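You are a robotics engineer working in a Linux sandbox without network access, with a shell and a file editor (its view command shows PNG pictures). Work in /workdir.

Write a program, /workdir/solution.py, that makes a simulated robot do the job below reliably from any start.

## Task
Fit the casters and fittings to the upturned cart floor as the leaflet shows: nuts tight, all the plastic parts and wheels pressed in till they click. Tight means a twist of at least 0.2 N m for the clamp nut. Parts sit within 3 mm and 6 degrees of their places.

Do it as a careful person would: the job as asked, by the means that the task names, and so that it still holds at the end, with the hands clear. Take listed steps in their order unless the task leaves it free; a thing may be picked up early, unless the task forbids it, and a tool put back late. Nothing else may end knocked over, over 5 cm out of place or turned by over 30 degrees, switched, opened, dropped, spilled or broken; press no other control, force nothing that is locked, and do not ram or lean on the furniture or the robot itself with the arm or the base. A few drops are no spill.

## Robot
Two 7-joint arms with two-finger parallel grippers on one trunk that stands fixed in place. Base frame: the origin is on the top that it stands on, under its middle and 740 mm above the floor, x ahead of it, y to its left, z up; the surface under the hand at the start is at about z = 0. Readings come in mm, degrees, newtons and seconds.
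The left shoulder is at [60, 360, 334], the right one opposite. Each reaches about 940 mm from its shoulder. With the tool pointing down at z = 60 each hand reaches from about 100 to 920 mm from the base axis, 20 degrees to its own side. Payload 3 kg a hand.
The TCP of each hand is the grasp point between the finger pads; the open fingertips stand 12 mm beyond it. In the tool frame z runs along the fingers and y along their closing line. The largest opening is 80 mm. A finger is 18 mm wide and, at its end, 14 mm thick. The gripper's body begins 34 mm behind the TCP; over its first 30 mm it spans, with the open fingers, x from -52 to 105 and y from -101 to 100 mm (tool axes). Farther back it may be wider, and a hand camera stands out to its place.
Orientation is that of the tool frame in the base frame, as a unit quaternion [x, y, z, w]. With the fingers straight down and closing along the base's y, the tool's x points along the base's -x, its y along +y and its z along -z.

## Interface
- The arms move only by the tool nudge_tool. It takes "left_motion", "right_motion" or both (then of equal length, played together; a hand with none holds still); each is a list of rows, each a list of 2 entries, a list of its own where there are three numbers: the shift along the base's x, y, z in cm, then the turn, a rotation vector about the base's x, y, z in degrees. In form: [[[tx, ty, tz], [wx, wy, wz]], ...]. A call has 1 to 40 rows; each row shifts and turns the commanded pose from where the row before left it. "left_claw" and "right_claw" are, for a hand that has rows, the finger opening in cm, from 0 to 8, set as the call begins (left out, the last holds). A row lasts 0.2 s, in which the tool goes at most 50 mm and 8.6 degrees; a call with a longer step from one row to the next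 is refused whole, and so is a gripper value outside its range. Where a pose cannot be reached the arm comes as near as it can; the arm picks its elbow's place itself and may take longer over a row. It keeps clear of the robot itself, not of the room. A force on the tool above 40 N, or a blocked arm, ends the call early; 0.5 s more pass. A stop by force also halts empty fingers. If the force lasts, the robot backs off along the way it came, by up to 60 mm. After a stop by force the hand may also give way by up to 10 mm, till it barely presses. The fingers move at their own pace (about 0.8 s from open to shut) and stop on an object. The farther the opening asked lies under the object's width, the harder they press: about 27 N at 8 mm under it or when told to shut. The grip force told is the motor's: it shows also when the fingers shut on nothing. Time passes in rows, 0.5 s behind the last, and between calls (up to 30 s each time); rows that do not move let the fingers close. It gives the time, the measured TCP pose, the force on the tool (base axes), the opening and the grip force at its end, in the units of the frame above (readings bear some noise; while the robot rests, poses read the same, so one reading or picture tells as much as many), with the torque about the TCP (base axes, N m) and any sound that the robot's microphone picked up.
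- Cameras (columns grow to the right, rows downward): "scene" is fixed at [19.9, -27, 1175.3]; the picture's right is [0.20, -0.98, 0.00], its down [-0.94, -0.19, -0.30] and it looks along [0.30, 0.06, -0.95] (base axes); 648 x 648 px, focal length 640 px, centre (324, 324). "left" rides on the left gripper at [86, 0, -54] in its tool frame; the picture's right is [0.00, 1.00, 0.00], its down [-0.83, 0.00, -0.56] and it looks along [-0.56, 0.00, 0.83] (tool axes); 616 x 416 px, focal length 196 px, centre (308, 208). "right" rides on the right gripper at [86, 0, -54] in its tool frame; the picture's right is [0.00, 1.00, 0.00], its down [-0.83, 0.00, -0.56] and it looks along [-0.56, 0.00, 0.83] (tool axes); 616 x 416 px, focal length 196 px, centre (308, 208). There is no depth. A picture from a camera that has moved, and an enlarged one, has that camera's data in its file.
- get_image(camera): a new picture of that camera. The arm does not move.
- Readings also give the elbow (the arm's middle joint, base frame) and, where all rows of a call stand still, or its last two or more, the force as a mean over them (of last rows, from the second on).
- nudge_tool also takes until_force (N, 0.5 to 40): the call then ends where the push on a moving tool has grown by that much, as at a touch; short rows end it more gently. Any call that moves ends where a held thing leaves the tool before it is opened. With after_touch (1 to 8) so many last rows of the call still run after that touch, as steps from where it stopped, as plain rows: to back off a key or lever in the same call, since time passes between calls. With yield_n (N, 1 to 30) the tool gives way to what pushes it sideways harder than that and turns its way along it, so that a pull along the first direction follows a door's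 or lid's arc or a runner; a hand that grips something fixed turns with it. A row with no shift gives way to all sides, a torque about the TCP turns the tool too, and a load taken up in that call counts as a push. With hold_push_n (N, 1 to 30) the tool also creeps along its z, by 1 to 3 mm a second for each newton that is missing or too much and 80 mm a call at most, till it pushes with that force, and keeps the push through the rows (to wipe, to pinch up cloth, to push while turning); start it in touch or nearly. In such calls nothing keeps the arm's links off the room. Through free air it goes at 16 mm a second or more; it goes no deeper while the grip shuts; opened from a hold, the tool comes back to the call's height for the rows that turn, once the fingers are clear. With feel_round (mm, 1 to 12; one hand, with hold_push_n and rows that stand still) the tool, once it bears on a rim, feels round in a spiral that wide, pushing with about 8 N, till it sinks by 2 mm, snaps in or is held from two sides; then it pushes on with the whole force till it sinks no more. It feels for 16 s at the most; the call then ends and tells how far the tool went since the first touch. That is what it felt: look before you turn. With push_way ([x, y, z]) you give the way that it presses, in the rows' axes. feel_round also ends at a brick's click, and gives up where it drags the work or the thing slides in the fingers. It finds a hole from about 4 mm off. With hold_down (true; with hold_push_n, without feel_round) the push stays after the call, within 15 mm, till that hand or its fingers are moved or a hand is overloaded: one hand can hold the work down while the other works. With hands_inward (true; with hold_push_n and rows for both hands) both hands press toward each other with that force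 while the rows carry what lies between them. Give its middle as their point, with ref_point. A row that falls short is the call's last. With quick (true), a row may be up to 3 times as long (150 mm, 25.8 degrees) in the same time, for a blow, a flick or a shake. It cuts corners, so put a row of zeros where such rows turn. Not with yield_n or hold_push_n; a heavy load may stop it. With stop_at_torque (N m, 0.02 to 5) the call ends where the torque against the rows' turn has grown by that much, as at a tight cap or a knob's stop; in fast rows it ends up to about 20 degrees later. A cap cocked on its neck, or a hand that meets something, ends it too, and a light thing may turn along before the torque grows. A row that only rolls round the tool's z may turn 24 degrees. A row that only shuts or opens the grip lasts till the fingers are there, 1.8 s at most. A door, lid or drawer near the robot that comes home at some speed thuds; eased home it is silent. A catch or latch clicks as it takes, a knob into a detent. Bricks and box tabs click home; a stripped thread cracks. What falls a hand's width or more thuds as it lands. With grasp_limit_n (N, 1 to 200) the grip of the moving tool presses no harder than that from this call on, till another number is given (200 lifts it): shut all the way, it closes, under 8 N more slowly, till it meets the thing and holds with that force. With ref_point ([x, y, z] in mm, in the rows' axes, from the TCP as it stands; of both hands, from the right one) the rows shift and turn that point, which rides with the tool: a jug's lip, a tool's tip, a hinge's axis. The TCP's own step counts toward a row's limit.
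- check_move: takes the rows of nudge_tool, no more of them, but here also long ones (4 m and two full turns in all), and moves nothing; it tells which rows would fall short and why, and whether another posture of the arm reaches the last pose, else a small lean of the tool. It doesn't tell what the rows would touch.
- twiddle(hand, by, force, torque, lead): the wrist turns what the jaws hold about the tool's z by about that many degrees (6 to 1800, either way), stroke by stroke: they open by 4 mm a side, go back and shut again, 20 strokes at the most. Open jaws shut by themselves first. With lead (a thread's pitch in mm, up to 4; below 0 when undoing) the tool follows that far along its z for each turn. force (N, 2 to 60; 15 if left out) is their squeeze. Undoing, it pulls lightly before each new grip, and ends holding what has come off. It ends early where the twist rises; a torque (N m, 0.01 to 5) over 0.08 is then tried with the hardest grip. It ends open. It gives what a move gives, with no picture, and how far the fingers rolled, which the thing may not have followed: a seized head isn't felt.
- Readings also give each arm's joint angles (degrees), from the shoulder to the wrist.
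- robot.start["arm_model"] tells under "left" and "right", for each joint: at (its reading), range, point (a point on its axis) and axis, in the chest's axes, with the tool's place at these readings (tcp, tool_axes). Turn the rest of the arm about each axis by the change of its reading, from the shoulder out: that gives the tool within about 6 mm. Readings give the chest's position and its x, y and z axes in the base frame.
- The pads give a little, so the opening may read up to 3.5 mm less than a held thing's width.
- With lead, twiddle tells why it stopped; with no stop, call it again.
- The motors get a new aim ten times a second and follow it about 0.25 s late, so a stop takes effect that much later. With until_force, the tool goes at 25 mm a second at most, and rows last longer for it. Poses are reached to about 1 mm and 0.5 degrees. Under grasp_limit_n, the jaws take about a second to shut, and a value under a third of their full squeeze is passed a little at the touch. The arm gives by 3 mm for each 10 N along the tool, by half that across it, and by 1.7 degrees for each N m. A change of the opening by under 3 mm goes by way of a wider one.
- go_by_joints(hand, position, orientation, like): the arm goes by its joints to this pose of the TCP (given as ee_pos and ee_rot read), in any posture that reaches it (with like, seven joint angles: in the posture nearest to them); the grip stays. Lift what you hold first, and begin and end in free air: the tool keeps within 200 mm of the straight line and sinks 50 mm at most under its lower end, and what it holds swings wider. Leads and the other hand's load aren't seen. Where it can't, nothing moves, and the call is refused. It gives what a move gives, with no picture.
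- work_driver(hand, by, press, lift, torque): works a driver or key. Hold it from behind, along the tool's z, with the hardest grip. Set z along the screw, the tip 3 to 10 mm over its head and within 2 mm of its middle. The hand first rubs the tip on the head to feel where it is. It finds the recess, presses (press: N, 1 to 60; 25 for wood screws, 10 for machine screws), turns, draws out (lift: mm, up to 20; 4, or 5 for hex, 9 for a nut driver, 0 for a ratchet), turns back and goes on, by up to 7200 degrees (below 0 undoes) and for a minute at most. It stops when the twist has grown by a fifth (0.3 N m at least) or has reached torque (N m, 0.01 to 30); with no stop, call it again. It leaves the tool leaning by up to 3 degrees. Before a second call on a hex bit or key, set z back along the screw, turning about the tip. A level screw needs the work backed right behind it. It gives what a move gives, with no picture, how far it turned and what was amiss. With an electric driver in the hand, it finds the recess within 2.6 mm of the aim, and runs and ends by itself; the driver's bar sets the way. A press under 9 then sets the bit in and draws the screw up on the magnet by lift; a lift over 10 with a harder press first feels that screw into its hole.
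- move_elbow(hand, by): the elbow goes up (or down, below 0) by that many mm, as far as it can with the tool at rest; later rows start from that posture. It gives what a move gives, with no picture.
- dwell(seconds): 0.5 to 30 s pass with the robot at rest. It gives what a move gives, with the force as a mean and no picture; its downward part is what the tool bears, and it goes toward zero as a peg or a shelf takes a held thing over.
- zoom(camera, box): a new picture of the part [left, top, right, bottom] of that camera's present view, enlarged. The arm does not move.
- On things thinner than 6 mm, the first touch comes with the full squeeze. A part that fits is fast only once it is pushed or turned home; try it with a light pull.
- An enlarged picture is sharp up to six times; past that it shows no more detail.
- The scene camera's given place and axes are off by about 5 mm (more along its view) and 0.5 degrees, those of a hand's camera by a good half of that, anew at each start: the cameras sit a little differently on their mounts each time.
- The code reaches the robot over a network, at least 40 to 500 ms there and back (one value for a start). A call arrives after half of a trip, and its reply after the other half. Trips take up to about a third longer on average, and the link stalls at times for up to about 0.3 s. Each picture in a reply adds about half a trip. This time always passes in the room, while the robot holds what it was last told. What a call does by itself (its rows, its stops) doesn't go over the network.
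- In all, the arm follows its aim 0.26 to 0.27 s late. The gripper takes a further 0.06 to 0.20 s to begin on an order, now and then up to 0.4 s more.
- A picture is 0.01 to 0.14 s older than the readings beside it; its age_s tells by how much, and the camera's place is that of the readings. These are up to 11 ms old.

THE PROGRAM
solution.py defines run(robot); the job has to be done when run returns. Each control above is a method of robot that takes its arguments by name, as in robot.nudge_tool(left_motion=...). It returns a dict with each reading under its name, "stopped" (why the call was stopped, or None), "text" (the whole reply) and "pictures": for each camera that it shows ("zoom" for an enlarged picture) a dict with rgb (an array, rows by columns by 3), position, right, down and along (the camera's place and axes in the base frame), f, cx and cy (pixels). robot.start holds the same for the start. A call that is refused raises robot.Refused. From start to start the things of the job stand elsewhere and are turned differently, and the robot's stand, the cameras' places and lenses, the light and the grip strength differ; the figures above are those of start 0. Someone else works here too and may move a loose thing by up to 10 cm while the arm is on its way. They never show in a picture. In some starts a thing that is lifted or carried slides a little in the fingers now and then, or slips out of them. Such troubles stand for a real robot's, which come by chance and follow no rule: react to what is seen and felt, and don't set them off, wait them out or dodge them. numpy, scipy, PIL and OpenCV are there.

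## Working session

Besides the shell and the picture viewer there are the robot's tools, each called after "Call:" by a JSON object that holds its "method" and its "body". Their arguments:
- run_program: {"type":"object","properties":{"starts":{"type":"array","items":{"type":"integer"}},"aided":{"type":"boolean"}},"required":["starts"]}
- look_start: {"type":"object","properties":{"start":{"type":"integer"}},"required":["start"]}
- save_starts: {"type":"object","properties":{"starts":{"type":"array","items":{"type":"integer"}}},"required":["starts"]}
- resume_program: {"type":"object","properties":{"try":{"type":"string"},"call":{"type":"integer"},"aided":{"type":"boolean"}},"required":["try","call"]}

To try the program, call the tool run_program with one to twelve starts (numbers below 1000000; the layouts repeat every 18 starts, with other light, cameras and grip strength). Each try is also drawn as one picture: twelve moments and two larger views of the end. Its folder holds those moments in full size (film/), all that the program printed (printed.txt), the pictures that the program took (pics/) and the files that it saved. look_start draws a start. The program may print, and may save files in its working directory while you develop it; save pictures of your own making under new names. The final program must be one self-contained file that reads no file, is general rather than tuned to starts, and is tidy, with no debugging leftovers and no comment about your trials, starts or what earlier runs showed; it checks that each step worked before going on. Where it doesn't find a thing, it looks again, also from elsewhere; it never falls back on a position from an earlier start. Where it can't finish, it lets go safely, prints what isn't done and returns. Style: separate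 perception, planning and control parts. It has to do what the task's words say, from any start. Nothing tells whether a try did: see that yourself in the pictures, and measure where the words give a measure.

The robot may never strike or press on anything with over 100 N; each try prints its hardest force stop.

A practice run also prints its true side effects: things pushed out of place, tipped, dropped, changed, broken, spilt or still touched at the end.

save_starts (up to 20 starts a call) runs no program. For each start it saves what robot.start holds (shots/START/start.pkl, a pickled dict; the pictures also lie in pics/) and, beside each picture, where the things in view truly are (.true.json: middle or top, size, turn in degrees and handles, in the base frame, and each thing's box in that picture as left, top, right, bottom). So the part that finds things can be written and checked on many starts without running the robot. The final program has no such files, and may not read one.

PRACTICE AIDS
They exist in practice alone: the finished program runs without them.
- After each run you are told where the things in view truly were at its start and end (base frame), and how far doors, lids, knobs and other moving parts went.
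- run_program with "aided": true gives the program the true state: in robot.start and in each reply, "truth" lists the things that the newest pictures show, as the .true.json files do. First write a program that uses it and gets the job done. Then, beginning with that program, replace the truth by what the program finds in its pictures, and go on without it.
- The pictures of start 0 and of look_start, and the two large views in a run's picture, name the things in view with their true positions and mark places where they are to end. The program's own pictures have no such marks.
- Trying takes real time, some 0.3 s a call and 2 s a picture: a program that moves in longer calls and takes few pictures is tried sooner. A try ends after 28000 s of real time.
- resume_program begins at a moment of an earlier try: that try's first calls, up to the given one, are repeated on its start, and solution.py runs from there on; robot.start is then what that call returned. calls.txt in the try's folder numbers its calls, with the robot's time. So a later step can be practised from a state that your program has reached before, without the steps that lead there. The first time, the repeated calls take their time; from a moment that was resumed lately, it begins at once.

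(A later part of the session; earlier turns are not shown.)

```bash
cd /workdir && cat src/50_job.py
```

```text
# ======================================================================================================
# The job
# ======================================================================================================

SWEEP = ((380, 450, -170, 250), (560, 450, -170, 290), (560, 150, -490, 290), (380, 150, -490, 250))   # x, left y, right y, z
PARKED = {"left": tool_pose((290, 700, 340), 55), "right": tool_pose((290, -700, 340), -55)}
SURE, SEEN = 0.5, 0.36                               # the quality of a fit that needs no second look, and of one that counts
HOVER = 60.0
NUT_PITCH, NUT_GRIP = 1.0, 26.5                      # the latter is the height of the TCP over the nut's seat
NUT_TWIST, LEAST_TWIST = 0.3, 0.21                   # N m: what is aimed at, and what will do where the fingers slip
MOVES_A_SEAT = 24


@dataclass
class Fitting:
    """How a kind of part goes into its seat. Heights count from the seat."""
    depth: float                                     # the height of the first possible touch
    caught: float                                    # the height under which it is surely on its way in
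    clicks: bool = False
    let_go: tuple = (0,)                             # the heights at which the fingers may open
    opening: float = 0.0                             # of the fingers as they press on it
    slant: np.ndarray = field(default_factory=shift)  # how it is held on the way in, so that its own edges guide it


FITTINGS = {RING: Fitting(8, 5, True, opening=78), CATCH: Fitting(10, 6, True), BUSH: Fitting(10, 6.5, True, (3, 5)),
            RAIL: Fitting(20, 14, let_go=(0, 4, 8, 12), opening=16),
            FORK: Fitting(18, 10, opening=16, slant=shift(y=FORK_HOLE) @ turn(x=5) @ shift(y=-FORK_HOLE)),
            NUT: Fitting(15.5, 11, let_go=(7,)), WHEEL: Fitting(33, 7, True)}


def is_entering(thing, seat):
    """Whether a part is in its seat, or well on its way in."""
    step = step_between(seat, thing.kind.nearest(thing.pose, seat))
    return norm(step[:2]) < 4 and -3 < step[2] < FITTINGS[thing.kind].caught + 1 and norm(step[3:]) < 12


@dataclass
class Load:
    """A part in the fingers."""
    thing: Thing
    plan: Transfer
    in_hand: np.ndarray                              # the part in the tool's frame
    source: np.ndarray                               # the tool's pose where the part came free


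class Job:
    def __init__(self, robot):
        self.link, self.planner = Link(robot), Planner(robot.start)
        self.hands = {name: Hand(self.link, name) for name in HANDS}
        self.things, self.floor = [], None
        self.proofs = {kind: [] for kind in SEATS}   # how each fitted part was found to be home
        self.active, self.load = None, None          # the name of the hand at work, and what it holds
        self.astray = None                           # where the part that was handled last is to be looked for

    @property
    def hand(self):
        return self.hands[self.active]

    def others(self, thing):
        return [other for other in self.things if other is not thing]

    def loose(self, kinds=PARTS):
        return [thing for thing in self.things if thing.kind in kinds and not thing.fitted]

    def missing(self, kind):
        return kind.count - sum(thing.kind is kind for thing in self.things)

    def fitted(self, kind):
        return sum(thing.kind is kind and thing.fitted for thing in self.things)

    # ---------------------------------------------------------------- getting about

    def travel(self, hand, goal, opening=None):
        """Takes a hand, and what it holds, over everything to a pose."""
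        points = np.r_[finger_points(hand.opening), finger_points(hand.opening if opening is None else opening)]
        if self.load:
            points = np.r_[points, apply(self.load.in_hand, self.load.thing.kind.shape.skin)]
        for eased in (False, True):
            if eased:
                self.ease(hand)
            routes = self.planner.routes(hand.name, self.things, hand.read("joint angles"), hand.pose, goal, points)
            for poses in itertools.islice(routes, 5):
                if hand.reaches([*poses, goal]):
                    if poses[0, 2, 3] > hand.pose[2, 3] + 2:
                        hand.move(poses[0])
                    hand.move(*thinned(poses), opening=opening)
                    if poses[-1, 2, 3] > goal[2, 3] + 2:
                        hand.move(goal)
                    return
        self.planner.shunned.append((hand.name, goal))
        raise Trouble(f"the {hand.name} hand finds no way")

    def ease(self, hand):
        """Lifts the hand and brings the arm back into the posture that the planner reckons with."""
        pose = shift(z=max(0, 200 - hand.pose[2, 3])) @ hand.pose
        hand.play(hand.rows_to([pose]))
        posture = self.planner.arms[hand.name].solve(pose[None])[0][0]
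        with contextlib.suppress(Trouble):
            self.link.call("go_by_joints", hand=hand.name, position=pose[:3, 3].tolist(),
                           orientation=Rotation.from_matrix(pose[:3, :3]).as_quat().tolist(), like=posture.tolist())

    def use(self, name):
        """The hand of that name, with the other one out of its way."""
        if name != self.active:
            other = HANDS[name == "left"]
            self.travel(self.hands[other], PARKED[other], opening=80)
            self.active = name
        return self.hands[name]

    def reach_for(self, point, yaws, opening, height):
        """Takes an empty hand, pointing down, to a height over a point; gives the tool's pose at the point."""
        poses = np.array([tool_pose(point, yaw) for yaw in yaws])
        turns = norm(rotation_of(poses @ inv(self.hand.pose)), axis=1)
        name, pose = self.planner.stance(self.things, poses, 0.03 * turns, opening, 2, self.active)
        hand = self.use(name)
        self.travel(hand, shift(z=height + 25) @ pose, opening)
        hand.move(shift(z=height) @ pose, speed=5, until_force=4)
        hand.settle(shift(z=height) @ pose)
        return pose

    # ---------------------------------------------------------------- looking

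    def sweep(self, offset=(0, 0, 0)):
        """Pictures of the whole table."""
        hands, views = list(self.hands.values()), []
        stops = [[tool_pose(np.add((x, y, z), offset), 0, 30) for y in ys] for x, *ys, z in SWEEP]
        if self.floor is None:
            move_both(hands, [shift(min(0, 470 - hand.pose[0, 3]), 0, max(0, 290 - hand.pose[2, 3])) @ hand.pose for hand in hands])
        else:
            self.travel(self.use("right"), stops[0][1], opening=80)
            self.travel(hands[0], stops[0][0], opening=80)
        self.active = None
        for poses in stops:
            move_both(hands, poses)
            views += [hand.picture() for hand in hands]
        return views

    def look_at(self, point, distance, radius, yaw=None, pitch=30, names=HANDS):
        """A picture of a point from about a distance, yaw and pitch."""
        options = list(itertools.product(range(0, 360, 20), (-15, 0, 15, 30, 45, 60), (1, 1.25, 1.6)))
        poses = np.array([tool_pose(point, a, b) @ shift(*-distance * far * CAMERA_IN_TOOL[:3, 2] - CAMERA_IN_TOOL[:3, 3])
                          for a, b, far in options])
        costs = np.array([0.2 * abs(b - pitch) + 15 * far + (0.2 * abs((a - yaw + 180) % 360 - 180) if yaw is not None else 0)
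                          for a, b, far in options])
        costs[poses[:, 2, 3] < 75] = np.inf
        name, pose = self.planner.stance(self.things, poses, costs, 80, 15, self.active, names)
        hand = self.use(name)
        self.travel(hand, pose, opening=80)
        hand.play([STILL] * 2)
        return hand.close_up(point, radius)

    def on_bare_table(self, thing):
        """Whether a part has nothing under it or close beside it."""
        room = self.planner.room(self.others(thing))
        return thing.bottom < 2 and room.heights(apply(thing.pose, thing.kind.shape.skin), 4).max() < 1

    def refit(self, views, thing, radius=9):
        """Whether the views show a loose part about where it is believed to be; if so, its pose is brought up to date."""
        kind = thing.kind
        rests = kind.rests if self.on_bare_table(thing) else [kind.grounded(thing.pose, thing.bottom)]
        quality, pose = Search(views, kind, self.others(thing)).near(thing.middle, radius, rests)
        if quality > SEEN:
            thing.pose = kind.nearest(pose, thing.pose)
        return quality > SEEN

    def examine(self, thing):
        """Like refit, with new pictures. Among other things a part may lie in any way, so it is looked at from three sides."""
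        kind, radius = thing.kind, thing.kind.shape.radius + 45
        distance, yaw = max(170, 1.3 * radius), self.hand.yaw if self.active else 0
        if self.on_bare_table(thing):
            return self.refit([self.look_at(thing.middle, distance, radius)], thing, 14)
        views = [self.look_at(thing.middle, distance, radius, side, 5) for side in (yaw, yaw + 115, yaw + 230)]
        seats = [self.floor @ seat for seat in SEATS[kind][self.fitted(kind):][:1]]
        quality, pose = Search(views, kind, self.others(thing)).anyhow(thing.middle, [thing.pose, *seats])
        if quality > SEEN:
            thing.pose = pose
        return quality > SEEN

    def get_bearings(self):
        """Finds the floor and what stands round it, and calibrates both cameras on the floor."""
        views = []
        for offset in ((0, 0, 0), (-40, 60, 40), (-40, -60, 40)):
            views += self.sweep(offset)
            self.planner.set_table(table_region(views))
            self.things = find_station(views, self.planner.region)
            if not self.missing(FLOOR):
                break
        else:
            raise Trouble("the cart floor is not to be seen")
        floor, close = next(thing.pose for thing in self.things if thing.kind is FLOOR), []
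        for name, side in (("right", 1), ("left", -1)):
            for x, yaw, pitch, distance in ((0, 130, 30, 220), (0, 60, 30, 220), (0, -40, 10, 220), (-60, 0, 20, 170)):
                close.append(self.look_at(apply(floor, (x, 0, FLOOR_TOP)), distance, 0.65 * distance, side * yaw, pitch, [name]))
        self.floor = calibrate(close, floor)
        self.things = [Thing(thing.kind, self.floor if thing.kind in FLOOR_PIECES else thing.pose) for thing in self.things]
        for thing in self.things:
            if thing.kind in (BLOCK, STRIPS, LEAFLET, CARTON):
                search = Search(views, thing.kind, self.others(thing))
                thing.pose = search.refine(search.best_views(thing.middle), thing.pose, None, 5)
        return views

    def take_stock(self, views, places=(), untouched=False):
        """Finds the missing parts in the views; while some are still missing, it looks at the places in turn.

        Parts that nobody has touched yet can be trusted to rest on level ground.
        """
        doubted = []
        for place in [None, *places]:
            if not any(self.missing(kind) for kind in PARTS):
                break
            with contextlib.suppress(Trouble):
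                if place is not None:
                    views = views[-11:] + [self.look_at(place, 230, 230)]
                for kind in PARTS:
                    for quality, thing in find_parts(views, self.things, kind, self.missing(kind), self.planner.region):
                        if not self.missing(kind) or any(other.kind is kind and norm(other.middle - thing.middle) < 12 for other in doubted):
                            continue
                        doubted.append(Thing(kind, thing.pose))
                        if quality > SURE and (untouched or self.on_bare_table(thing)) or self.examine(thing):
                            self.things.append(thing)

    def survey(self, views, untouched=False):
        """Finds the missing parts, wherever they are on the table."""
        ys = PLAN[self.planner.region][:, 1]
        places = [np.r_[x, y, 0] for x in (130, 660, 400) for y in np.linspace(ys.min() + 110, ys.max() - 110, 4)]
        self.take_stock(views, places, untouched)

    def forget_moved(self, views):
        """Forgets the loose parts that the views show to be gone."""
        for thing in self.loose():
            plain = [view for view in views if view.shows(thing.middle, self.others(thing))]
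            if plain and not self.refit(plain, thing):
                self.things.remove(thing)

    def look_anew(self, place):
        """Finds out how things lie round a place where something went wrong."""
        self.things = [thing for thing in self.things if thing not in self.loose() or norm((thing.middle - place)[:2]) > 15]
        yaw = self.hand.yaw
        views = [self.look_at(np.r_[place[:2], 15], 240, 190, side, 20) for side in (yaw, yaw + 120)]
        self.forget_moved(views)
        self.take_stock(views)

    # ---------------------------------------------------------------- handling

    def pick(self, thing, plan):
        """Takes a part and lifts it, unless the plan no longer suits what is seen; tells which."""
        hand, before = self.use(plan.hand), thing.pose
        hand.grip(80)
        for pose in (thing.pose @ plan.grip, plan.target @ plan.grip):
            if not hand.can_take(pose):
                self.planner.shunned.append((hand.name, pose))
                return False
        self.travel(hand, shift(z=HOVER) @ thing.pose @ plan.grip)
        hand.play([STILL])
        views = [hand.close_up(thing.middle, thing.kind.shape.radius + 30)]
        self.astray = thing.middle
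        if not self.refit(views, thing):
            raise Trouble(f"the {thing.kind.name} is not where it was")
        for other in self.loose():
            if other is not thing and views[0].holds(views[0].project(other.middle), 30):
                search = Search(views, other.kind, self.others(other))
                pose = search.refine(views, other.pose, search.screens(other.middle))
                if search.quality(views, pose, search.screens(other.middle)) > SURE:
                    other.pose = pose
        tool, way_out = thing.pose @ plan.grip, [thing.pose @ pose @ plan.grip for pose in plan.way_out]
        play = self.planner.fit_cost(self.planner.room(self.others(thing)), tool[None], plan.width)[1][0]
        change = step_between(before, thing.pose)
        if not play or norm(change[3:]) > 12 or norm(change[:3]) > (max(1.5, thing.kind.shape.radius / 25) if way_out else 12):
            return False
        self.planner.shunned.append((hand.name, tool))       # until it has worked
        if not hand.reaches([shift(z=HOVER) @ tool, tool, *way_out]):
            return False
        above = shift(z=np.clip(apply(thing.pose, thing.kind.shape.corners)[:, 2].max() + 22 - tool[2, 3], 12, HOVER)) @ tool
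        hand.move(shift(z=HOVER) @ tool, opening=plan.width + 2 * play)
        for pose in (above, tool):
            stopped = hand.play(hand.rows_to([pose], 5), until_force=4)
            if hand.height_over(pose) > (2.5 if stopped else 6):
                raise Trouble(f"the fingers met something on the way down to the {thing.kind.name}")
            hand.settle(pose)
        hand.grip(0)
        if not hand.holds(None if plan.anyhow else plan.width):
            hand.grip(plan.width + 2 * play)
            raise Trouble(f"the fingers didn't get hold of the {thing.kind.name}")
        self.things.remove(thing)
        self.load = Load(thing, plan, inv(plan.grip), [tool, *way_out][-1])
        if way_out:
            hand.move(*way_out, speed=5, until_force=20)
        self.lift()
        self.planner.shunned.pop()
        return True

    def lift(self):
        """Lifts the held part. One that is wedged comes out under a light pull that is kept up."""
        hand, start = self.hand, self.hand.pose
        if hand.play(hand.rows_to([shift(z=z) @ start for z in (1, 2, 3, 4, 30)]), until_force=9):
            heights = []
            while hand.holds() and hand.height_over(start) < 25:
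                hand.play([STILL] * 40, hold_push_n=10, push_way=[0, 0, 1])
                heights.append(hand.height_over(start))
                if len(heights) > 3 and heights[-1] < heights[-4] + 0.7:
                    raise Trouble(f"the {self.load.thing.kind.name} is stuck")
        self.check_hold()

    def check_hold(self):
        if not self.hand.holds(None if self.load.plan.anyhow else self.load.plan.width):
            raise Trouble(f"the {self.load.thing.kind.name} is not in the fingers")

    def bring(self, height):
        """Brings the held part to a height over its target, however it now sits in the fingers; gives the tool's pose there."""
        hand, load = self.hand, self.load
        kind, target = load.thing.kind, load.plan.target
        self.travel(hand, shift(z=height + 10) @ target @ inv(load.in_hand))
        hand.play([STILL])
        self.check_hold()
        view = hand.close_up(apply(hand.pose @ load.in_hand, kind.shape.middle), kind.shape.radius * 1.1 + 8)
        quality, in_hand = find_in_hand(view, kind, load.in_hand)
        if quality < SURE:
            raise Trouble(f"it is unclear how the {kind.name} sits in the fingers")
        load.in_hand = kind.nearest(in_hand, load.in_hand)
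        tool = target @ inv(load.in_hand)
        if not self.planner.fits(self.things, tool, load.plan.width):
            raise Trouble(f"the {kind.name} has slid too far in the fingers")
        hand.settle(shift(z=height) @ tool, load.in_hand[:3, 3], 0.5)
        return tool

    def let_go(self, play):
        self.astray, self.load = apply(self.hand.pose @ self.load.in_hand, self.load.thing.kind.shape.middle), None
        self.hand.grip(self.hand.opening + 2 * play)
        self.hand.move(shift(z=45) @ self.hand.pose, speed=15, until_force=12)

    def set_aside(self, thing, plan):
        if not self.pick(thing, plan):
            return
        if plan.anyhow:
            self.unload([plan.target @ plan.grip])
        else:
            self.hand.lower(shift(z=-1) @ self.bring(6), 2, speed=1)
            self.let_go(plan.release_play)
        self.look_anew(self.astray)

    def insert(self, seat):
        """Feels the held part into its seat, as far as the fingers can go with it; tells whether it is home."""
        hand, load, kind = self.hand, self.load, self.load.thing.kind
        fitting, raised = FITTINGS[kind], load.plan.target[2, 3] - seat[2, 3]
        load.plan.target = load.plan.target @ fitting.slant

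        def height():
            return raised + hand.height_over(tool)

        def caught():
            return self.link.clicked or height() < fitting.caught

        for _ in range(4):
            tool = self.bring(fitting.depth - raised + 3)
            hand.lower(shift(z=0 if raised else -2) @ tool, 6 if fitting.clicks else 3, speed=2)
            if not caught() and height() > fitting.depth - 3:
                hand.push_down(4, 1.6, yield_n=1)
            if not caught() and kind is FORK and height() < fitting.depth - 2:
                hand.rub(seat[:3, 0], 2.5)
            elif not caught():
                hand.push_down(5, 0.4, feel_round=3)
            if caught() and kind is FORK:
                tool = shift(z=-height()) @ hand.pose @ load.in_hand @ inv(fitting.slant) @ inv(load.in_hand)
                hand.lower(shift(z=-1) @ tool, 5, speed=1)
            if caught() and fitting.clicks and not raised and not self.link.clicked:
                hand.lower(shift(z=-10) @ hand.pose, 22, speed=1)
            self.check_hold()
            if caught():
                return abs(height()) < 2.5 and self.link.clicked == fitting.clicks
            hand.move(shift(z=fitting.depth - raised + 13) @ tool, speed=15, until_force=12)
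        raise Trouble(f"the {kind.name} doesn't go into its seat")

    def press(self, kind, seat):
        """Feels with the fingertips for a part in its seat, and presses it home."""
        fitting, corners = FITTINGS[kind], apply(seat, kind.shape.corners)
        top = corners[:, 2].max()
        yaws = heading(self.floor[:, 0]) + np.arange(90, 450, 180 if kind in (RAIL, FORK) else 15)
        pose = self.reach_for(np.r_[corners[corners[:, 2] > top - 1, :2].mean(axis=0), top + FINGER_TIP], yaws,
                              fitting.opening, fitting.depth + 3)
        hand, home = self.hand, fitting.caught if kind is NUT else 2
        hand.lower(shift(z=-5) @ pose, 3, speed=2)
        for force in (12, 22, 30) if fitting.clicks else (10,):
            height = hand.height_over(pose)
            if -3 < height < fitting.caught + 1 and (height > home or fitting.clicks and not self.link.clicked):
                hand.lower(shift(z=-12) @ pose, force, speed=1)
        height = hand.height_over(pose)
        hand.move(shift(z=45) @ pose, speed=15)
        if not -3 < height < home:
            raise Trouble(f"the {kind.name} is not home in its seat")

    def tighten(self, seat):
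        """Screws down the nut that sits on a stud, and measures the twist that it takes."""
        point, twist = seat[:3, 3] + NUT_GRIP * UP, 0.0
        self.reach_for(point, range(0, 360, 15), 39, 0)
        hand = self.hand
        for number in range(8):
            if self.link.call("twiddle", hand=hand.name, by=720, force=25, lead=NUT_PITCH, torque=NUT_TWIST)["stopped"] or number > 2:
                hand.settle(tool_pose(point, hand.yaw))
                twist = max(twist, hand.twist(NUT_TWIST))
                hand.grip(39)
            if twist >= np.interp(number, (3, 6), (NUT_TWIST, LEAST_TWIST)):
                break
            hand.settle(tool_pose(point, hand.yaw))
        hand.move(shift(z=45) @ hand.pose, speed=15, until_force=12)
        if twist < LEAST_TWIST:
            raise Trouble("the clamp nut doesn't get tight")
        return twist

    def secure(self, kind, seat, home):
        """Finishes the fitting of a part that was let go in its seat."""
        if not home:
            self.press(kind, seat)
        proof = f"tight at {self.tighten(seat):.2f} N m" if kind is NUT else "clicked" if self.link.clicked else "felt home"
        self.things.append(Thing(kind, seat, fitted=True))
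        self.proofs[kind].append(proof)

    def fit(self, thing, plan, seat):
        self.link.heard = ""
        if self.pick(thing, plan):
            home = self.insert(seat)
            self.let_go(plan.release_play)
            self.secure(thing.kind, seat, home or thing.kind is NUT)

    # ---------------------------------------------------------------- putting things right

    def unload(self, places=()):
        """Leaves what the hand may still hold in a free place on the table. What doesn't come away stays where it is."""
        hand, load, play = self.hand, self.load, 4
        if hand.holds() and not hand.play(hand.rows_to([shift(z=25) @ hand.pose], 5), until_force=12):
            thing = Thing(load.thing.kind, hand.pose @ load.in_hand)
            for tool in [*places, *self.planner.put_down(hand.name, thing, self.things, hand.pose, load.plan.width), load.source]:
                with contextlib.suppress(Trouble):
                    if hand.holds():
                        self.travel(hand, shift(z=30) @ tool)
                        play = 4 if tool is load.source else 10
                    break
            if hand.holds():
                hand.lower(shift(z=-hand.pose[2, 3]) @ hand.pose, 2, speed=2)
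        self.let_go(play)

    def free_hands(self):
        if self.load:
            self.unload()
        for hand in self.hands.values():
            if hand.pose[2, 3] < 110:
                hand.play(hand.rows_to([shift(z=110 - hand.pose[2, 3]) @ hand.pose], 15), until_force=15)

    def recover(self, kind, seat):
        """Frees the hands, and finds out anew how things lie. A part that has got into its seat is finished there."""
        self.free_hands()
        place, self.astray = self.astray, None
        at_seat = place is not None and self.missing(kind) and norm((place - apply(seat, kind.shape.middle))[:2]) < 30
        if place is not None:
            self.look_anew(place)
        if at_seat and self.missing(kind) and self.examine(thing := Thing(kind, seat)):
            self.things.append(thing)
        seated = [thing for thing in self.loose([kind]) if is_entering(thing, seat)]
        if at_seat and (seated or self.missing(kind)):
            self.things, self.link.heard = [thing for thing in self.things if thing not in seated], ""
            with contextlib.suppress(Trouble):
                return self.secure(kind, seat, False)
            self.free_hands()
            self.look_anew(place)
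        if any(self.missing(each) for each in PARTS):
            views = self.sweep()
            self.forget_moved(views)
            self.survey(views)

    # ---------------------------------------------------------------- the steps

    def in_the_way(self):
        """The loose parts that lie askew, on the floor or in its hole."""
        return [thing for thing in self.loose() if thing.askew or norm((thing.middle - self.floor[:3, 3])[:2]) < HOLE_RADIUS
                or thing.middle[2] > FLOOR_TOP + 3 and over_plate(self.floor, thing.middle)]

    def advance(self, kind, seat):
        """Makes the next move toward a part of the kind in the seat."""
        planner, heights = self.planner, FITTINGS[kind].let_go
        goal = Goal(np.array([shift(z=height) @ seat @ like for like in kind.likes for height in heights]),
                    np.tile(0.8 * np.subtract(heights, heights[0]), len(kind.likes)), 56, True)
        first, self.astray = self.in_the_way(), None
        for thing in first:
            usable = thing.kind is kind and not thing.askew and planner.transfer(thing, self.others(thing), goal, limit=42)
            plan = not usable and planner.move_aside(thing, self.others(thing), favoured=self.active)
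            if plan:
                return self.set_aside(thing, plan)
        direct = {thing: planner.transfer(thing, self.others(thing), goal, self.active) for thing in self.loose([kind])}
        for thing in sorted(direct, key=lambda thing: (thing not in first, direct[thing].cost if direct[thing] else np.inf)):
            plan, final = planner.next_move(thing, self.others(thing), goal, self.active)
            if plan:
                return self.fit(thing, plan, seat) if final else self.set_aside(thing, plan)
        for thing in direct:
            for other in [*planner.blockers(thing, self.others(thing), goal), thing]:
                if plan := planner.move_aside(other, self.others(other), thing.middle, self.active):
                    return self.set_aside(other, plan)
            self.astray = thing.middle
        raise Trouble(f"no {kind.name} can be taken")

    def fill(self, kind, seat):
        """Works on a seat until a part is fitted in it."""
        before, troubled = self.fitted(kind), False
        for _ in range(MOVES_A_SEAT):
            try:
                (self.recover if troubled else self.advance)(kind, seat)
                troubled = False
            except (Trouble, ValueError) as trouble:
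                print(f"Trying again: {trouble}.")
                troubled = True
            if self.fitted(kind) > before:
                return
        raise Trouble(f"{kind.name} {before + 1} can't be fitted")

    def work(self):
        if self.floor is None:
            self.survey(self.get_bearings(), untouched=True)
        for kind, seats in SEATS.items():
            for seat in seats[self.fitted(kind):]:
                self.fill(kind, self.floor @ seat)
            print(f"Fitted {kind.count} x {kind.name}: {', '.join(self.proofs[kind])}.")
        self.look_over()

    def look_over(self):
        """Takes a last look at the work, and tells of any part that doesn't show in its seat."""
        views = [self.look_at(apply(self.floor, (0, 0, RIM_TOP)), 260, 190, yaw, 20) for yaw in (60, -60)]
        for thing in self.things:
            if thing.fitted:
                search = Search(views, thing.kind, self.others(thing))
                if search.likeness(thing.pose, search.screens(thing.middle))[0] < 0.1:
                    print(f"The {thing.kind.name} at {thing.middle.round()} doesn't show in its seat.")

    def finish(self):
        """Takes the hands clear of the work, and tells what is left to do."""
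        with contextlib.suppress(Trouble):
            self.free_hands()
            if self.active:
                self.travel(self.hand, PARKED[self.active], opening=80)
        left = [f"{kind.count - self.fitted(kind)} x {kind.name}" for kind in SEATS if self.fitted(kind) < kind.count]
        print(f"Not fitted: {', '.join(left)}." if left else "All parts are fitted.")


def run(robot):
    job = Job(robot)
    try:
        job.work()
    except Trouble as trouble:
        print(f"Giving up: {trouble}.")
    finally:
        job.finish()
```

```bash
cd /workdir && cat build.py && python build.py && cat dev/harness.py && ls runs | tail -12
```

```text
import sys,glob
s=''.join(open(f).read() for f in sorted(glob.glob('/workdir/src/*.py')))
a=dict(x.split('=',1) for x in sys.argv[1:] if '=' in x)
if 'final' not in sys.argv:
    cp=a.get('cp'); cp=cp and glob.glob(f"/workdir/runs/{cp.split(':')[0]}*/cp{cp.split(':')[1]}.pkl")[0]
    s+=f"\nQUICK={'quick' in sys.argv}\nRESUME={cp!r}\nSTOP={a.get('stop','').replace('_',' ').split(',') if 'stop' in a else None!r}\n"+open('/workdir/dev/harness.py').read()+(open(a['x']).read() if 'x' in a else '')
compile(s,'solution.py','exec'); open('/workdir/solution.py','w').write(s)

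# ---- development harness ----
import pickle, time, traceback, os, re, glob
np.set_printoptions(precision=2, suppress=True, linewidth=250)
KINDS = {k.name: k for k in PARTS + (FLOOR, BATTENS, STUDS_AND_LABEL, LEAFLET, CARTON, BLOCK, STRIPS, ARM_FOOT, POST_FOOT)}
class D: n = 0; t0 = time.time(); log = None; views = 0; t = 0
def dlog(*a):
    D.log.write(f"[{D.n} t{D.t:.0f} r{time.time()-D.t0:.0f}] " + ' '.join(str(x) for x in a) + '\n'); D.log.flush()
def yp(T): return f"({T[0,3]:.1f},{T[1,3]:.1f},{T[2,3]:.1f} y{(heading(T[:3,1])+90)%360-180:.1f} p{np.degrees(np.arctan2(T[2,0],-T[2,2])):.1f})"
def fmt(x):
    if isinstance(x, Thing): return f"{x.kind.name}@{x.middle.round(1)}L{x.kind.lie(x.pose)}"
    if isinstance(x, Transfer): return f"<{x.hand} c{x.cost:.0f} w{x.width} p{x.play},{x.release_play} o{len(x.way_out)} to{yp(x.target@x.grip)}>"
    if isinstance(x, np.ndarray) and x.shape == (4, 4): return yp(x)
    if isinstance(x, (Kind, Hand)): return x.name
    if isinstance(x, (float, np.floating)): return f"{x:.2f}"
    if isinstance(x, (tuple, list)) and len(x) < 7: return '[' + ','.join(fmt(y) for y in x) + ']'
    if isinstance(x, (int, str, bool, np.bool_, type(None))) or isinstance(x, np.ndarray) and x.size < 8: return str(x)
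    return '.'
def trace(owner, name, before=False):
    f = getattr(owner, name) if owner else globals()[name]
    def g(*a, **k):
        args = ','.join(fmt(x) for x in a[1 if owner else 0:])
        if before: dlog('>', name, args)
        try: r = f(*a, **k)
        except Trouble as e:
            dlog('!', name, 'TROUBLE', e); raise
        if not before: dlog('=', name, args, '->', fmt(r))
        return r
    if owner: setattr(owner, name, g)
    else: globals()[name] = g
class Proxy:
    def __init__(s, robot): s.r = robot; s.start = robot.start; s.Refused = robot.Refused
    def __getattr__(s, name):
        def call(**k):
            D.n += 1
            try: r = getattr(s.r, name)(**k)
            except s.Refused as e:
                dlog('REFUSED', name, e); raise
            D.t = r.get('time_s', D.t)
            o = {a: b for a, b in k.items() if not a.endswith('motion') and a not in ('position', 'orientation', 'like', 'push_way', 'box')}
            h = k.get('hand') or ('left' if 'left_motion' in k else 'right')
            if 'left_ee_pos' in r:
                T = frame(Rotation.from_quat(r[h+'_ee_rot']).as_matrix().T, r[h+'_ee_pos'])
                rows = k.get(h+'_motion', []); tot = np.sum([x[0] for x in rows], axis=0)*10 if rows else ''
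                extra = [l for l in r['text'].split('\n') if l.strip() and not re.match(r'\s*(stops so far|left_|right_|chest |time_s|heard|(left|right) joints allow)', l) and l != r['stopped']]
                dlog('  ', name[:5], h[0], len(rows), tot, o or '', yp(T), 'F', r[h+'_contact_force'], 'M', r[h+'_moment'], 'w', r[h+'_gripper_width'], ('TOUCH' + r['stopped'][14:18] if 'as much as was asked' in r['stopped'] else r['stopped']) if r['stopped'] else '', ' | '.join(extra)[:400],
                     {a: b for a, b in r.items() if not a.startswith(('stops so far', 'left', 'right', 'chest', 'time_s', 'text', 'truth', 'pictures', 'stopped'))} or '')
            elif name == 'check_move':
                if 'every row is in reach' not in r['text']: dlog('   check', h, r['text'][:300].replace('\n', ' '))
            return r
        return call
_init = View.__init__
def _view(s, picture, mount, opening):
    _init(s, picture, mount, opening); s.id = D.n
    if D.log: pickle.dump((picture, mount.error, mount.table_colour, opening), open(f'v{D.n}.pkl', 'wb')); dlog('   view', D.n)
View.__init__ = _view
def checkpoint(job):
    pickle.dump(dict(things=[(t.kind.name, t.pose, t.fitted) for t in job.things], floor=job.floor, active=job.active, region=np.packbits(job.planner.region),
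                     mounts={n: (h.mount.error, h.mount.table_colour) for n, h in job.hands.items()}, n=D.n, start={k: v for k, v in job.link.robot.start.items() if k != 'pictures'},
                     lens={n: dict(h.lens, rgb=np.zeros(h.lens['rgb'].shape[:2]+(0,))) for n, h in job.hands.items()}, readings=job.link.readings), open(f'cp{D.n}.pkl', 'wb'))
def restore(robot, path):
    c = pickle.load(open(path, 'rb')); robot.start = dict(c['start'], pictures=c['lens']); job = Job(robot); D.n = c['n']
    job.things = [Thing(KINDS[a], b, f) for a, b, f in c['things']]; job.floor = c['floor']; job.active = c['active']; job.link.readings = c['readings']
    if job.missing(STUDS_AND_LABEL): job.things.append(Thing(STUDS_AND_LABEL, job.floor))
    job.planner.set_table(np.unpackbits(c['region'])[:PLAN.shape[0]*PLAN.shape[1]].reshape(PLAN.shape[:2]) > 0)
    for n, (e, tc) in c['mounts'].items(): job.hands[n].mount.set(e); job.hands[n].mount.table_colour = tc
    return job
_advance = Job.advance
def _adv(s, kind, seat):
    checkpoint(s); dlog('CP', kind.name, seat[:3, 3])
    if STOP and kind.name in STOP: raise SystemExit
    return _advance(s, kind, seat)
Job.advance = _adv
_fih = find_in_hand
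def find_in_hand(view, kind, expected):
    r = _fih(view, kind, expected); d = step_between(expected, r[1]); d[:3] = apply(r[1], kind.shape.middle) - apply(expected, kind.shape.middle)
    pickle.dump((kind.name, expected, r[1]), open(f'h{view.id}.pkl', 'wb')); dlog('= in_hand', kind.name, f'q{r[0]:.2f}', d); return r
_near = Search.near
def _nr(s, point, radius, rests=None):
    r = _near(s, point, radius, rests)
    if len(s.views) == 1: dlog('= near', s.kind.name, f'q{r[0]:.2f}', r[1] is not None and fmt(Thing(s.kind, r[1])), 'was', np.round(point, 1))
    return r
Search.near = _nr
_any = Search.anyhow
def _an(s, point, guesses):
    t = time.process_time(); r = _any(s, point, guesses)
    if D.log: pickle.dump((s.kind.name, [v.id for v in s.views], [(k.kind.name, k.pose, k.fitted) for k in s.known], point, guesses, r), open(f'a{D.n}.pkl', 'wb'))
    dlog('= anyhow', s.kind.name, f'q{r[0]:.2f}', r[1] is not None and (fmt(Thing(s.kind, r[1])), r[1][2, :3]), 'was', np.round(point, 1), f'cpu {time.process_time()-t:.0f}'); return r
Search.anyhow = _an
for n in ('fit', 'set_aside', 'press', 'ease', 'take_stock', 'look_at', 'insert', 'recover', 'survey', 'tighten', 'unload', 'look_anew', 'examine'):
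    if hasattr(Job, n): trace(Job, n, True)
trace(None, 'calibrate'); _fp = find_parts
def find_parts(views, known, kind, count, region):
    r = _fp(views, known, kind, count, region)
    if count: dlog('= find_parts', kind.name, count, fmt(r))
    return r
_print = print
def print(*a):
    if not str(a[0]).startswith('Fitted '): _print(*a)
    if D.log: dlog('PRINT', *a)
_lo = Job.look_over
def _look_over(s):
    checkpoint(s); dlog('LAST'); return _lo(s)
Job.look_over = _look_over
if QUICK:
    _full = Job.tighten
    def _tight(s, seat):
        if not s.fitted(NUT) and not RESUME: return _full(s, seat)
        s.reach_for(seat[:3, 3] + NUT_GRIP * UP, range(0, 360, 15), 39, 0)
        s.link.call("twiddle", hand=s.hand.name, by=120, force=25, lead=1.0, torque=0.3)
        s.hand.move(shift(z=45) @ s.hand.pose, speed=15, until_force=12); return 0
    Job.tighten = _tight
def run(robot):
    D.log = open('log.txt', 'w'); robot = Proxy(robot); cv2.setNumThreads(1)
    job = restore(robot, RESUME) if RESUME else Job(robot)
    try: (globals().get('experiment') or Job.work)(job); job.finish()
    except SystemExit: pass
    except Exception as e: print('EXC', repr(e)); dlog(traceback.format_exc())
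    dlog('mounts', [h.mount.error for h in job.hands.values()])
    print('fitted', sum(t.fitted for t in job.things), 'calls', D.n, f'sim {D.t:.0f} real {time.time()-D.t0:.0f} cpu {time.process_time():.0f} rss', __import__('resource').getrusage(0).ru_maxrss//1024)
037_start9
038_start9
039_start9
040_start1
040_start3
040_start5
041_start20
041_start22
041_start25
041_start28
041_start29
041_start30
```

Call:
{"method": "run_program", "body": {"starts": [31,32,33,34,35,36]}}

```text
start 31: the program ran to its end; ended at 1051 s after 624 calls; force stops 0; side effects: none; picture: runs/042_start31/film.png
truly, at the start (base frame, mm): axle rail middle [399.0, 396.0, 7.0], turned -92.0 degrees; axle rail middle [497.0, 412.0, 7.0], turned -104.0 degrees; caster fork middle [363.0, 595.0, 20.0], turned -116.0 degrees; caster fork middle [162.0, 149.0, 20.0], turned 100.0 degrees; caster fork middle [240.0, 329.0, 20.0], turned 59.0 degrees; caster fork middle [244.0, 486.0, 20.0], turned -154.0 degrees; canister ring middle [449.0, -105.0, 14.0], turned -103.0 degrees; door catch middle [616.0, -185.0, 13.0], turned 35.0 degrees; door catch middle [429.0, -420.0, 13.0], turned 71.0 degrees; pivot bush middle [348.0, -56.0, 12.0], turned 38.0 degrees; pivot bush middle [344.0, -242.0, 12.0], turned -62.0 degrees; clamp nut middle [583.0, -308.0, 11.0], turned 59.0 degrees; clamp nut middle [341.0, -193.0, 11.0], turned 11.0 degrees; clamp nut middle [206.0, -151.0, 11.0], turned 10.0 degrees; clamp nut middle [221.0, -369.0, 11.0], turned 123.0 degrees; small wheel middle [262.0, -61.0, 25.0], turned 176.0 degrees
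truly, at the end (base frame, mm): axle rail middle [399.0, 396.0, 7.0], turned -92.0 degrees; axle rail middle [497.0, 412.0, 7.0], turned -104.0 degrees; caster fork middle [363.0, 595.0, 20.0], turned -116.0 degrees; caster fork middle [162.0, 149.0, 20.0], turned 100.0 degrees; caster fork middle [240.0, 329.0, 20.0], turned 59.0 degrees; caster fork middle [244.0, 486.0, 20.0], turned -154.0 degrees; canister ring middle [427.0, 96.0, 23.0], turned -118.0 degrees; door catch middle [558.0, -402.0, 8.0], turned 60.0 degrees; door catch middle [309.0, 132.0, 20.0], turned 90.0 degrees; pivot bush middle [348.0, -56.0, 12.0], turned 38.0 degrees; pivot bush middle [344.0, -242.0, 12.0], turned -62.0 degrees; clamp nut middle [583.0, -308.0, 11.0], turned 59.0 degrees; clamp nut middle [341.0, -193.0, 11.0], turned 11.0 degrees; clamp nut middle [206.0, -151.0, 11.0], turned 10.0 degrees; clamp nut middle [221.0, -369.0, 11.0], turned 123.0 degrees; small wheel middle [262.0, -61.0, 25.0], turned 176.0 degrees
Trying again: the right hand didn't get there: stopped in row 7 (right hand): the held thing left the tool.
EXC Trouble("door catch 2 can't be fitted")
fitted 2 calls 624 sim 1050 real 1211 cpu 354 rss 366

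start 32: the program ran to its end; ended at 2352 s after 1053 calls; force stops 0; side effects: none; picture: runs/042_start32/film.png
truly, at the start (base frame, mm): axle rail middle [380.0, 375.0, 7.0], turned -99.0 degrees; axle rail middle [504.0, 362.0, 7.0], turned -89.0 degrees; caster fork middle [457.0, 79.0, 20.0], turned 21.0 degrees; caster fork middle [125.0, 170.0, 20.0], turned -166.0 degrees; caster fork middle [256.0, 313.0, 20.0], turned -109.0 degrees; caster fork middle [260.0, 527.0, 20.0], turned 24.0 degrees; canister ring middle [481.0, -107.0, 14.0], turned 105.0 degrees; door catch middle [375.0, -89.0, 13.0], turned 32.0 degrees; door catch middle [284.0, -216.0, 8.0], turned -90.0 degrees; pivot bush middle [429.0, -387.0, 12.0], turned 98.0 degrees; pivot bush middle [333.0, -230.0, 12.0], turned -131.0 degrees; clamp nut middle [569.0, -258.0, 11.0], turned -132.0 degrees; clamp nut middle [169.0, -204.0, 11.0], turned 78.0 degrees; clamp nut middle [222.0, 8.0, 11.0], turned -61.0 degrees; clamp nut middle [681.0, -174.0, 11.0], turned -6.0 degrees; small wheel middle [378.0, -165.0, 25.0], turned -89.0 degrees
truly, at the end (base frame, mm): axle rail middle [352.0, 97.0, 24.0], turned -90.0 degrees; axle rail middle [503.0, 97.0, 24.0], turned 90.0 degrees; caster fork middle [502.0, 182.0, 39.0], turned 0.0 degrees; caster fork middle [353.0, 181.0, 39.0], turned -1.0 degrees; caster fork middle [503.0, 11.0, 39.0], turned 180.0 degrees; caster fork middle [351.0, 11.0, 39.0], turned -180.0 degrees; canister ring middle [427.0, 96.0, 23.0], turned 165.0 degrees; door catch middle [309.0, 132.0, 20.0], turned 90.0 degrees; door catch middle [309.0, 60.0, 20.0], turned -90.0 degrees; pivot bush middle [309.0, 216.0, 19.0],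 turned 71.0 degrees; pivot bush middle [309.0, -24.0, 19.0], turned 153.0 degrees; clamp nut middle [502.0, 151.0, 33.0], turned 163.0 degrees; clamp nut middle [352.0, 41.0, 33.0], turned 46.0 degrees; clamp nut middle [502.0, 41.0, 33.0], turned -71.0 degrees; clamp nut middle [352.0, 151.0, 33.0], turned -37.0 degrees; small wheel middle [503.0, -13.0, 51.0], turned 180.0 degrees
Trying again: the fingers didn't get hold of the door catch.
Trying again: the axle rail is not in the fingers.
Trying again: there is no room for the hand.
Trying again: the right hand didn't get there: stopped in row 1 (right hand): the held thing left the tool.
All parts are fitted.
fitted 19 calls 1053 sim 2352 real 2261 cpu 287 rss 389

start 33: the program ran to its end; ended at 3267 s after 1576 calls; force stops 0; side effects: none; picture: runs/042_start33/film.png
truly, at the start (base frame, mm): axle rail middle [355.0, 185.0, 7.0], turned -91.0 degrees; axle rail middle [504.0, 274.0, 7.0], turned -126.0 degrees; caster fork middle [164.0, -139.0, 20.0], turned -152.0 degrees; caster fork middle [267.0, 152.0, 20.0], turned 137.0 degrees; caster fork middle [196.0, 254.0, 20.0], turned 70.0 degrees; caster fork middle [245.0, 382.0, 20.0], turned 15.0 degrees; canister ring middle [473.0, -357.0, 14.0], turned 171.0 degrees; door catch middle [277.0, -480.0, 8.0], turned -82.0 degrees; door catch middle [434.0, -266.0, 13.0], turned -149.0 degrees; pivot bush middle [489.0, -255.0, 12.0], turned 176.0 degrees; pivot bush middle [360.0, -610.0, 12.0], turned 137.0 degrees; clamp nut middle [403.0, -126.0, 11.0], turned -159.0 degrees; clamp nut middle [216.0, -320.0, 11.0], turned 149.0 degrees; clamp nut middle [363.0, -470.0, 11.0], turned 176.0 degrees; clamp nut middle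 [543.0, -523.0, 11.0], turned 150.0 degrees; small wheel middle [580.0, -426.0, 25.0], turned -120.0 degrees
truly, at the end (base frame, mm): axle rail middle [352.0, -105.0, 24.0], turned 90.0 degrees; axle rail middle [502.0, -103.0, 24.0], turned -90.0 degrees; caster fork middle [501.0, -189.0, 39.0], turned 180.0 degrees; caster fork middle [502.0, -19.0, 39.0], turned 0.0 degrees; caster fork middle [352.0, -17.0, 39.0], turned 0.0 degrees; caster fork middle [353.0, -189.0, 39.0], turned -180.0 degrees; canister ring middle [427.0, -104.0, 23.0], turned 91.0 degrees; door catch middle [309.0, -140.0, 20.0], turned 90.0 degrees; door catch middle [309.0, -68.0, 20.0], turned -90.0 degrees; pivot bush middle [309.0, 16.0, 19.0], turned 132.0 degrees; pivot bush middle [309.0, -224.0, 19.0], turned -87.0 degrees; clamp nut middle [502.0, -159.0, 33.0], turned 22.0 degrees; clamp nut middle [352.0, -159.0, 33.0], turned 160.0 degrees; clamp nut middle [352.0, -49.0, 33.0], turned -127.0 degrees; clamp nut middle [502.0, -49.0, 33.0], turned -84.0 degrees; small wheel middle [502.0, 5.0, 51.0], turned 0.0 degrees
All parts are fitted.
fitted 19 calls 1576 sim 3267 real 2944 cpu 492 rss 375

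start 34: the program ran to its end; ended at 2133 s after 859 calls; force stops 0; side effects: none; picture: runs/042_start34/film.png
truly, at the start (base frame, mm): axle rail middle [373.0, 397.0, 7.0], turned 88.0 degrees; axle rail middle [540.0, 365.0, 7.0], turned 90.0 degrees; caster fork middle [303.0, 190.0, 20.0], turned 16.0 degrees; caster fork middle [179.0, 147.0, 20.0], turned -175.0 degrees; caster fork middle [260.0, 318.0, 20.0], turned 78.0 degrees; caster fork middle [269.0, 449.0, 20.0], turned -166.0 degrees; canister ring middle [455.0, -218.0, 14.0], turned 85.0 degrees; door catch middle [336.0, -369.0, 13.0], turned 14.0 degrees; door catch middle [263.0, -168.0, 13.0], turned -10.0 degrees; pivot bush middle [599.0, -398.0, 12.0], turned -93.0 degrees; pivot bush middle [548.0, -257.0, 12.0], turned -20.0 degrees; clamp nut middle [353.0, -192.0, 11.0], turned -125.0 degrees; clamp nut middle [247.0, 32.0, 11.0], turned -162.0 degrees; clamp nut middle [568.0, -514.0, 11.0], turned -20.0 degrees; clamp nut middle [633.0, -311.0, 11.0], turned -132.0 degrees; small wheel middle [379.0, -460.0, 25.0], turned 145.0 degrees
truly, at the end (base frame, mm): axle rail middle [352.0, -4.0, 24.0], turned -90.0 degrees; axle rail middle [502.0, -4.0, 24.0], turned 90.0 degrees; caster fork middle [503.0, 81.0, 39.0], turned 0.0 degrees; caster fork middle [502.0, -91.0, 39.0], turned 180.0 degrees; caster fork middle [353.0, 81.0, 39.0], turned 0.0 degrees; caster fork middle [352.0, -89.0, 39.0], turned 180.0 degrees; canister ring middle [427.0, -4.0, 23.0], turned 96.0 degrees; door catch middle [309.0, -40.0, 20.0], turned 90.0 degrees; door catch middle [309.0, 32.0, 20.0], turned -89.0 degrees; pivot bush middle [309.0, 116.0, 19.0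], turned 162.0 degrees; pivot bush middle [309.0, -124.0, 19.0], turned -172.0 degrees; clamp nut middle [352.0, -59.0, 33.0], turned -133.0 degrees; clamp nut middle [352.0, 51.0, 33.0], turned 22.0 degrees; clamp nut middle [502.0, 51.0, 33.0], turned -166.0 degrees; clamp nut middle [502.0, -59.0, 33.0], turned 152.0 degrees; small wheel middle [502.0, -115.0, 51.0], turned 180.0 degrees
Trying again: the fingers didn't get hold of the pivot bush.
Trying again: the right hand finds no way.
Trying again: the wheel is not in the fingers.
All parts are fitted.
fitted 19 calls 859 sim 2133 real 2153 cpu 373 rss 385

start 35: the program ran to its end; ended at 2319 s after 1033 calls; force stops 0; side effects: none; picture: runs/042_start35/film.png
truly, at the start (base frame, mm): axle rail middle [418.0, 177.0, 7.0], turned 99.0 degrees; axle rail middle [508.0, 290.0, 7.0], turned -89.0 degrees; caster fork middle [235.0, -131.0, 20.0], turned 112.0 degrees; caster fork middle [296.0, 92.0, 20.0], turned -9.0 degrees; caster fork middle [184.0, 258.0, 20.0], turned -99.0 degrees; canister ring middle [477.0, -330.0, 14.0], turned -99.0 degrees; door catch middle [493.0, -596.0, 13.0], turned -102.0 degrees; door catch middle [463.0, -400.0, 8.0], turned 157.0 degrees; pivot bush middle [616.0, -433.0, 12.0], turned 116.0 degrees; pivot bush middle [334.0, -470.0, 9.0], turned -57.0 degrees; clamp nut middle [246.0, -253.0, 11.0], turned 16.0 degrees; clamp nut middle [181.0, -198.0, 11.0], turned -63.0 degrees; clamp nut middle [370.0, -347.0, 11.0], turned -35.0 degrees; clamp nut middle [567.0, -399.0, 11.0], turned -96.0 degrees; small wheel middle [432.0, -133.0, 25.0], turned 109.0 degrees; small wheel middle [353.0, -621.0, 25.0], turned -37.0 degrees
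truly, at the end (base frame, mm): axle rail middle [352.0, -105.0, 24.0], turned 90.0 degrees; axle rail middle [501.0, -105.0, 24.0], turned -90.0 degrees; caster fork middle [352.0, -19.0, 39.0], turned 0.0 degrees; caster fork middle [502.0, -19.0, 39.0], turned 0.0 degrees; caster fork middle [352.0, -191.0, 39.0], turned 180.0 degrees; caster fork middle [502.0, -189.0, 39.0], turned -180.0 degrees; canister ring middle [427.0, -104.0, 23.0], turned -114.0 degrees; door catch middle [309.0, -68.0, 20.0], turned -90.0 degrees; door catch middle [309.0, -140.0, 20.0], turned 89.0 degrees; pivot bush middle [309.0, 16.0, 19.0], turned 117.0 degrees; pivot bush middle [309.0, -224.0, 19.0], turned 89.0 degrees; clamp nut middle [352.0, -49.0, 33.0], turned -110.0 degrees; clamp nut middle [352.0, -159.0, 33.0], turned -113.0 degrees; clamp nut middle [502.0, -159.0, 33.0], turned -150.0 degrees; clamp nut middle [502.0, -49.0, 33.0], turned 116.0 degrees; small wheel middle [502.0, 5.0, 51.0], turned 0.0 degrees
Trying again: the door catch is not where it was.
Trying again: the right hand finds no way.
All parts are fitted.
fitted 19 calls 1033 sim 2319 real 2230 cpu 298 rss 563

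start 36: the program ran to its end; ended at 2133 s after 821 calls; force stops 0; side effects: none; picture: runs/042_start36/film.png
truly, at the start (base frame, mm): axle rail middle [386.0, 425.0, 7.0], turned -96.0 degrees; axle rail middle [462.0, 415.0, 7.0], turned -90.0 degrees; caster fork middle [579.0, 365.0, 20.0], turned -117.0 degrees; caster fork middle [290.0, 630.0, 20.0], turned -175.0 degrees; caster fork middle [265.0, 374.0, 20.0], turned 16.0 degrees; caster fork middle [250.0, 519.0, 20.0], turned -102.0 degrees; canister ring middle [455.0, -104.0, 14.0], turned -89.0 degrees; door catch middle [209.0, -161.0, 13.0], turned -153.0 degrees; door catch middle [646.0, -309.0, 13.0], turned 1.0 degrees; pivot bush middle [209.0, 26.0, 12.0], turned 132.0 degrees; pivot bush middle [185.0, -229.0, 12.0], turned 146.0 degrees; clamp nut middle [541.0, -73.0, 11.0], turned -65.0 degrees; clamp nut middle [396.0, -337.0, 11.0], turned 36.0 degrees; clamp nut middle [541.0, -183.0, 11.0], turned 154.0 degrees; clamp nut middle [431.0, -449.0, 11.0], turned -114.0 degrees; small wheel middle [173.0, 98.0, 25.0], turned 17.0 degrees
truly, at the end (base frame, mm): axle rail middle [352.0, 96.0, 24.0], turned 90.0 degrees; axle rail middle [502.0, 97.0, 24.0], turned -90.0 degrees; caster fork middle [352.0, 11.0, 39.0], turned 180.0 degrees; caster fork middle [502.0, 181.0, 39.0], turned 0.0 degrees; caster fork middle [353.0, 181.0, 39.0], turned 0.0 degrees; caster fork middle [503.0, 11.0, 39.0], turned 180.0 degrees; canister ring middle [427.0, 96.0, 23.0], turned -90.0 degrees; door catch middle [309.0, 60.0, 20.0], turned 90.0 degrees; door catch middle [309.0, 132.0, 20.0], turned 90.0 degrees; pivot bush middle [309.0, 216.0, 19.0],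 turned 41.0 degrees; pivot bush middle [309.0, -24.0, 19.0], turned 133.0 degrees; clamp nut middle [352.0, 41.0, 33.0], turned -35.0 degrees; clamp nut middle [502.0, 41.0, 33.0], turned -22.0 degrees; clamp nut middle [502.0, 151.0, 33.0], turned 162.0 degrees; clamp nut middle [352.0, 151.0, 33.0], turned -112.0 degrees; small wheel middle [353.0, 205.0, 51.0], turned -1.0 degrees
Trying again: the left hand didn't get there: stopped in row 2 (left hand): the held thing left the tool.
All parts are fitted.
fitted 19 calls 821 sim 2133 real 1905 cpu 144 rss 381
```

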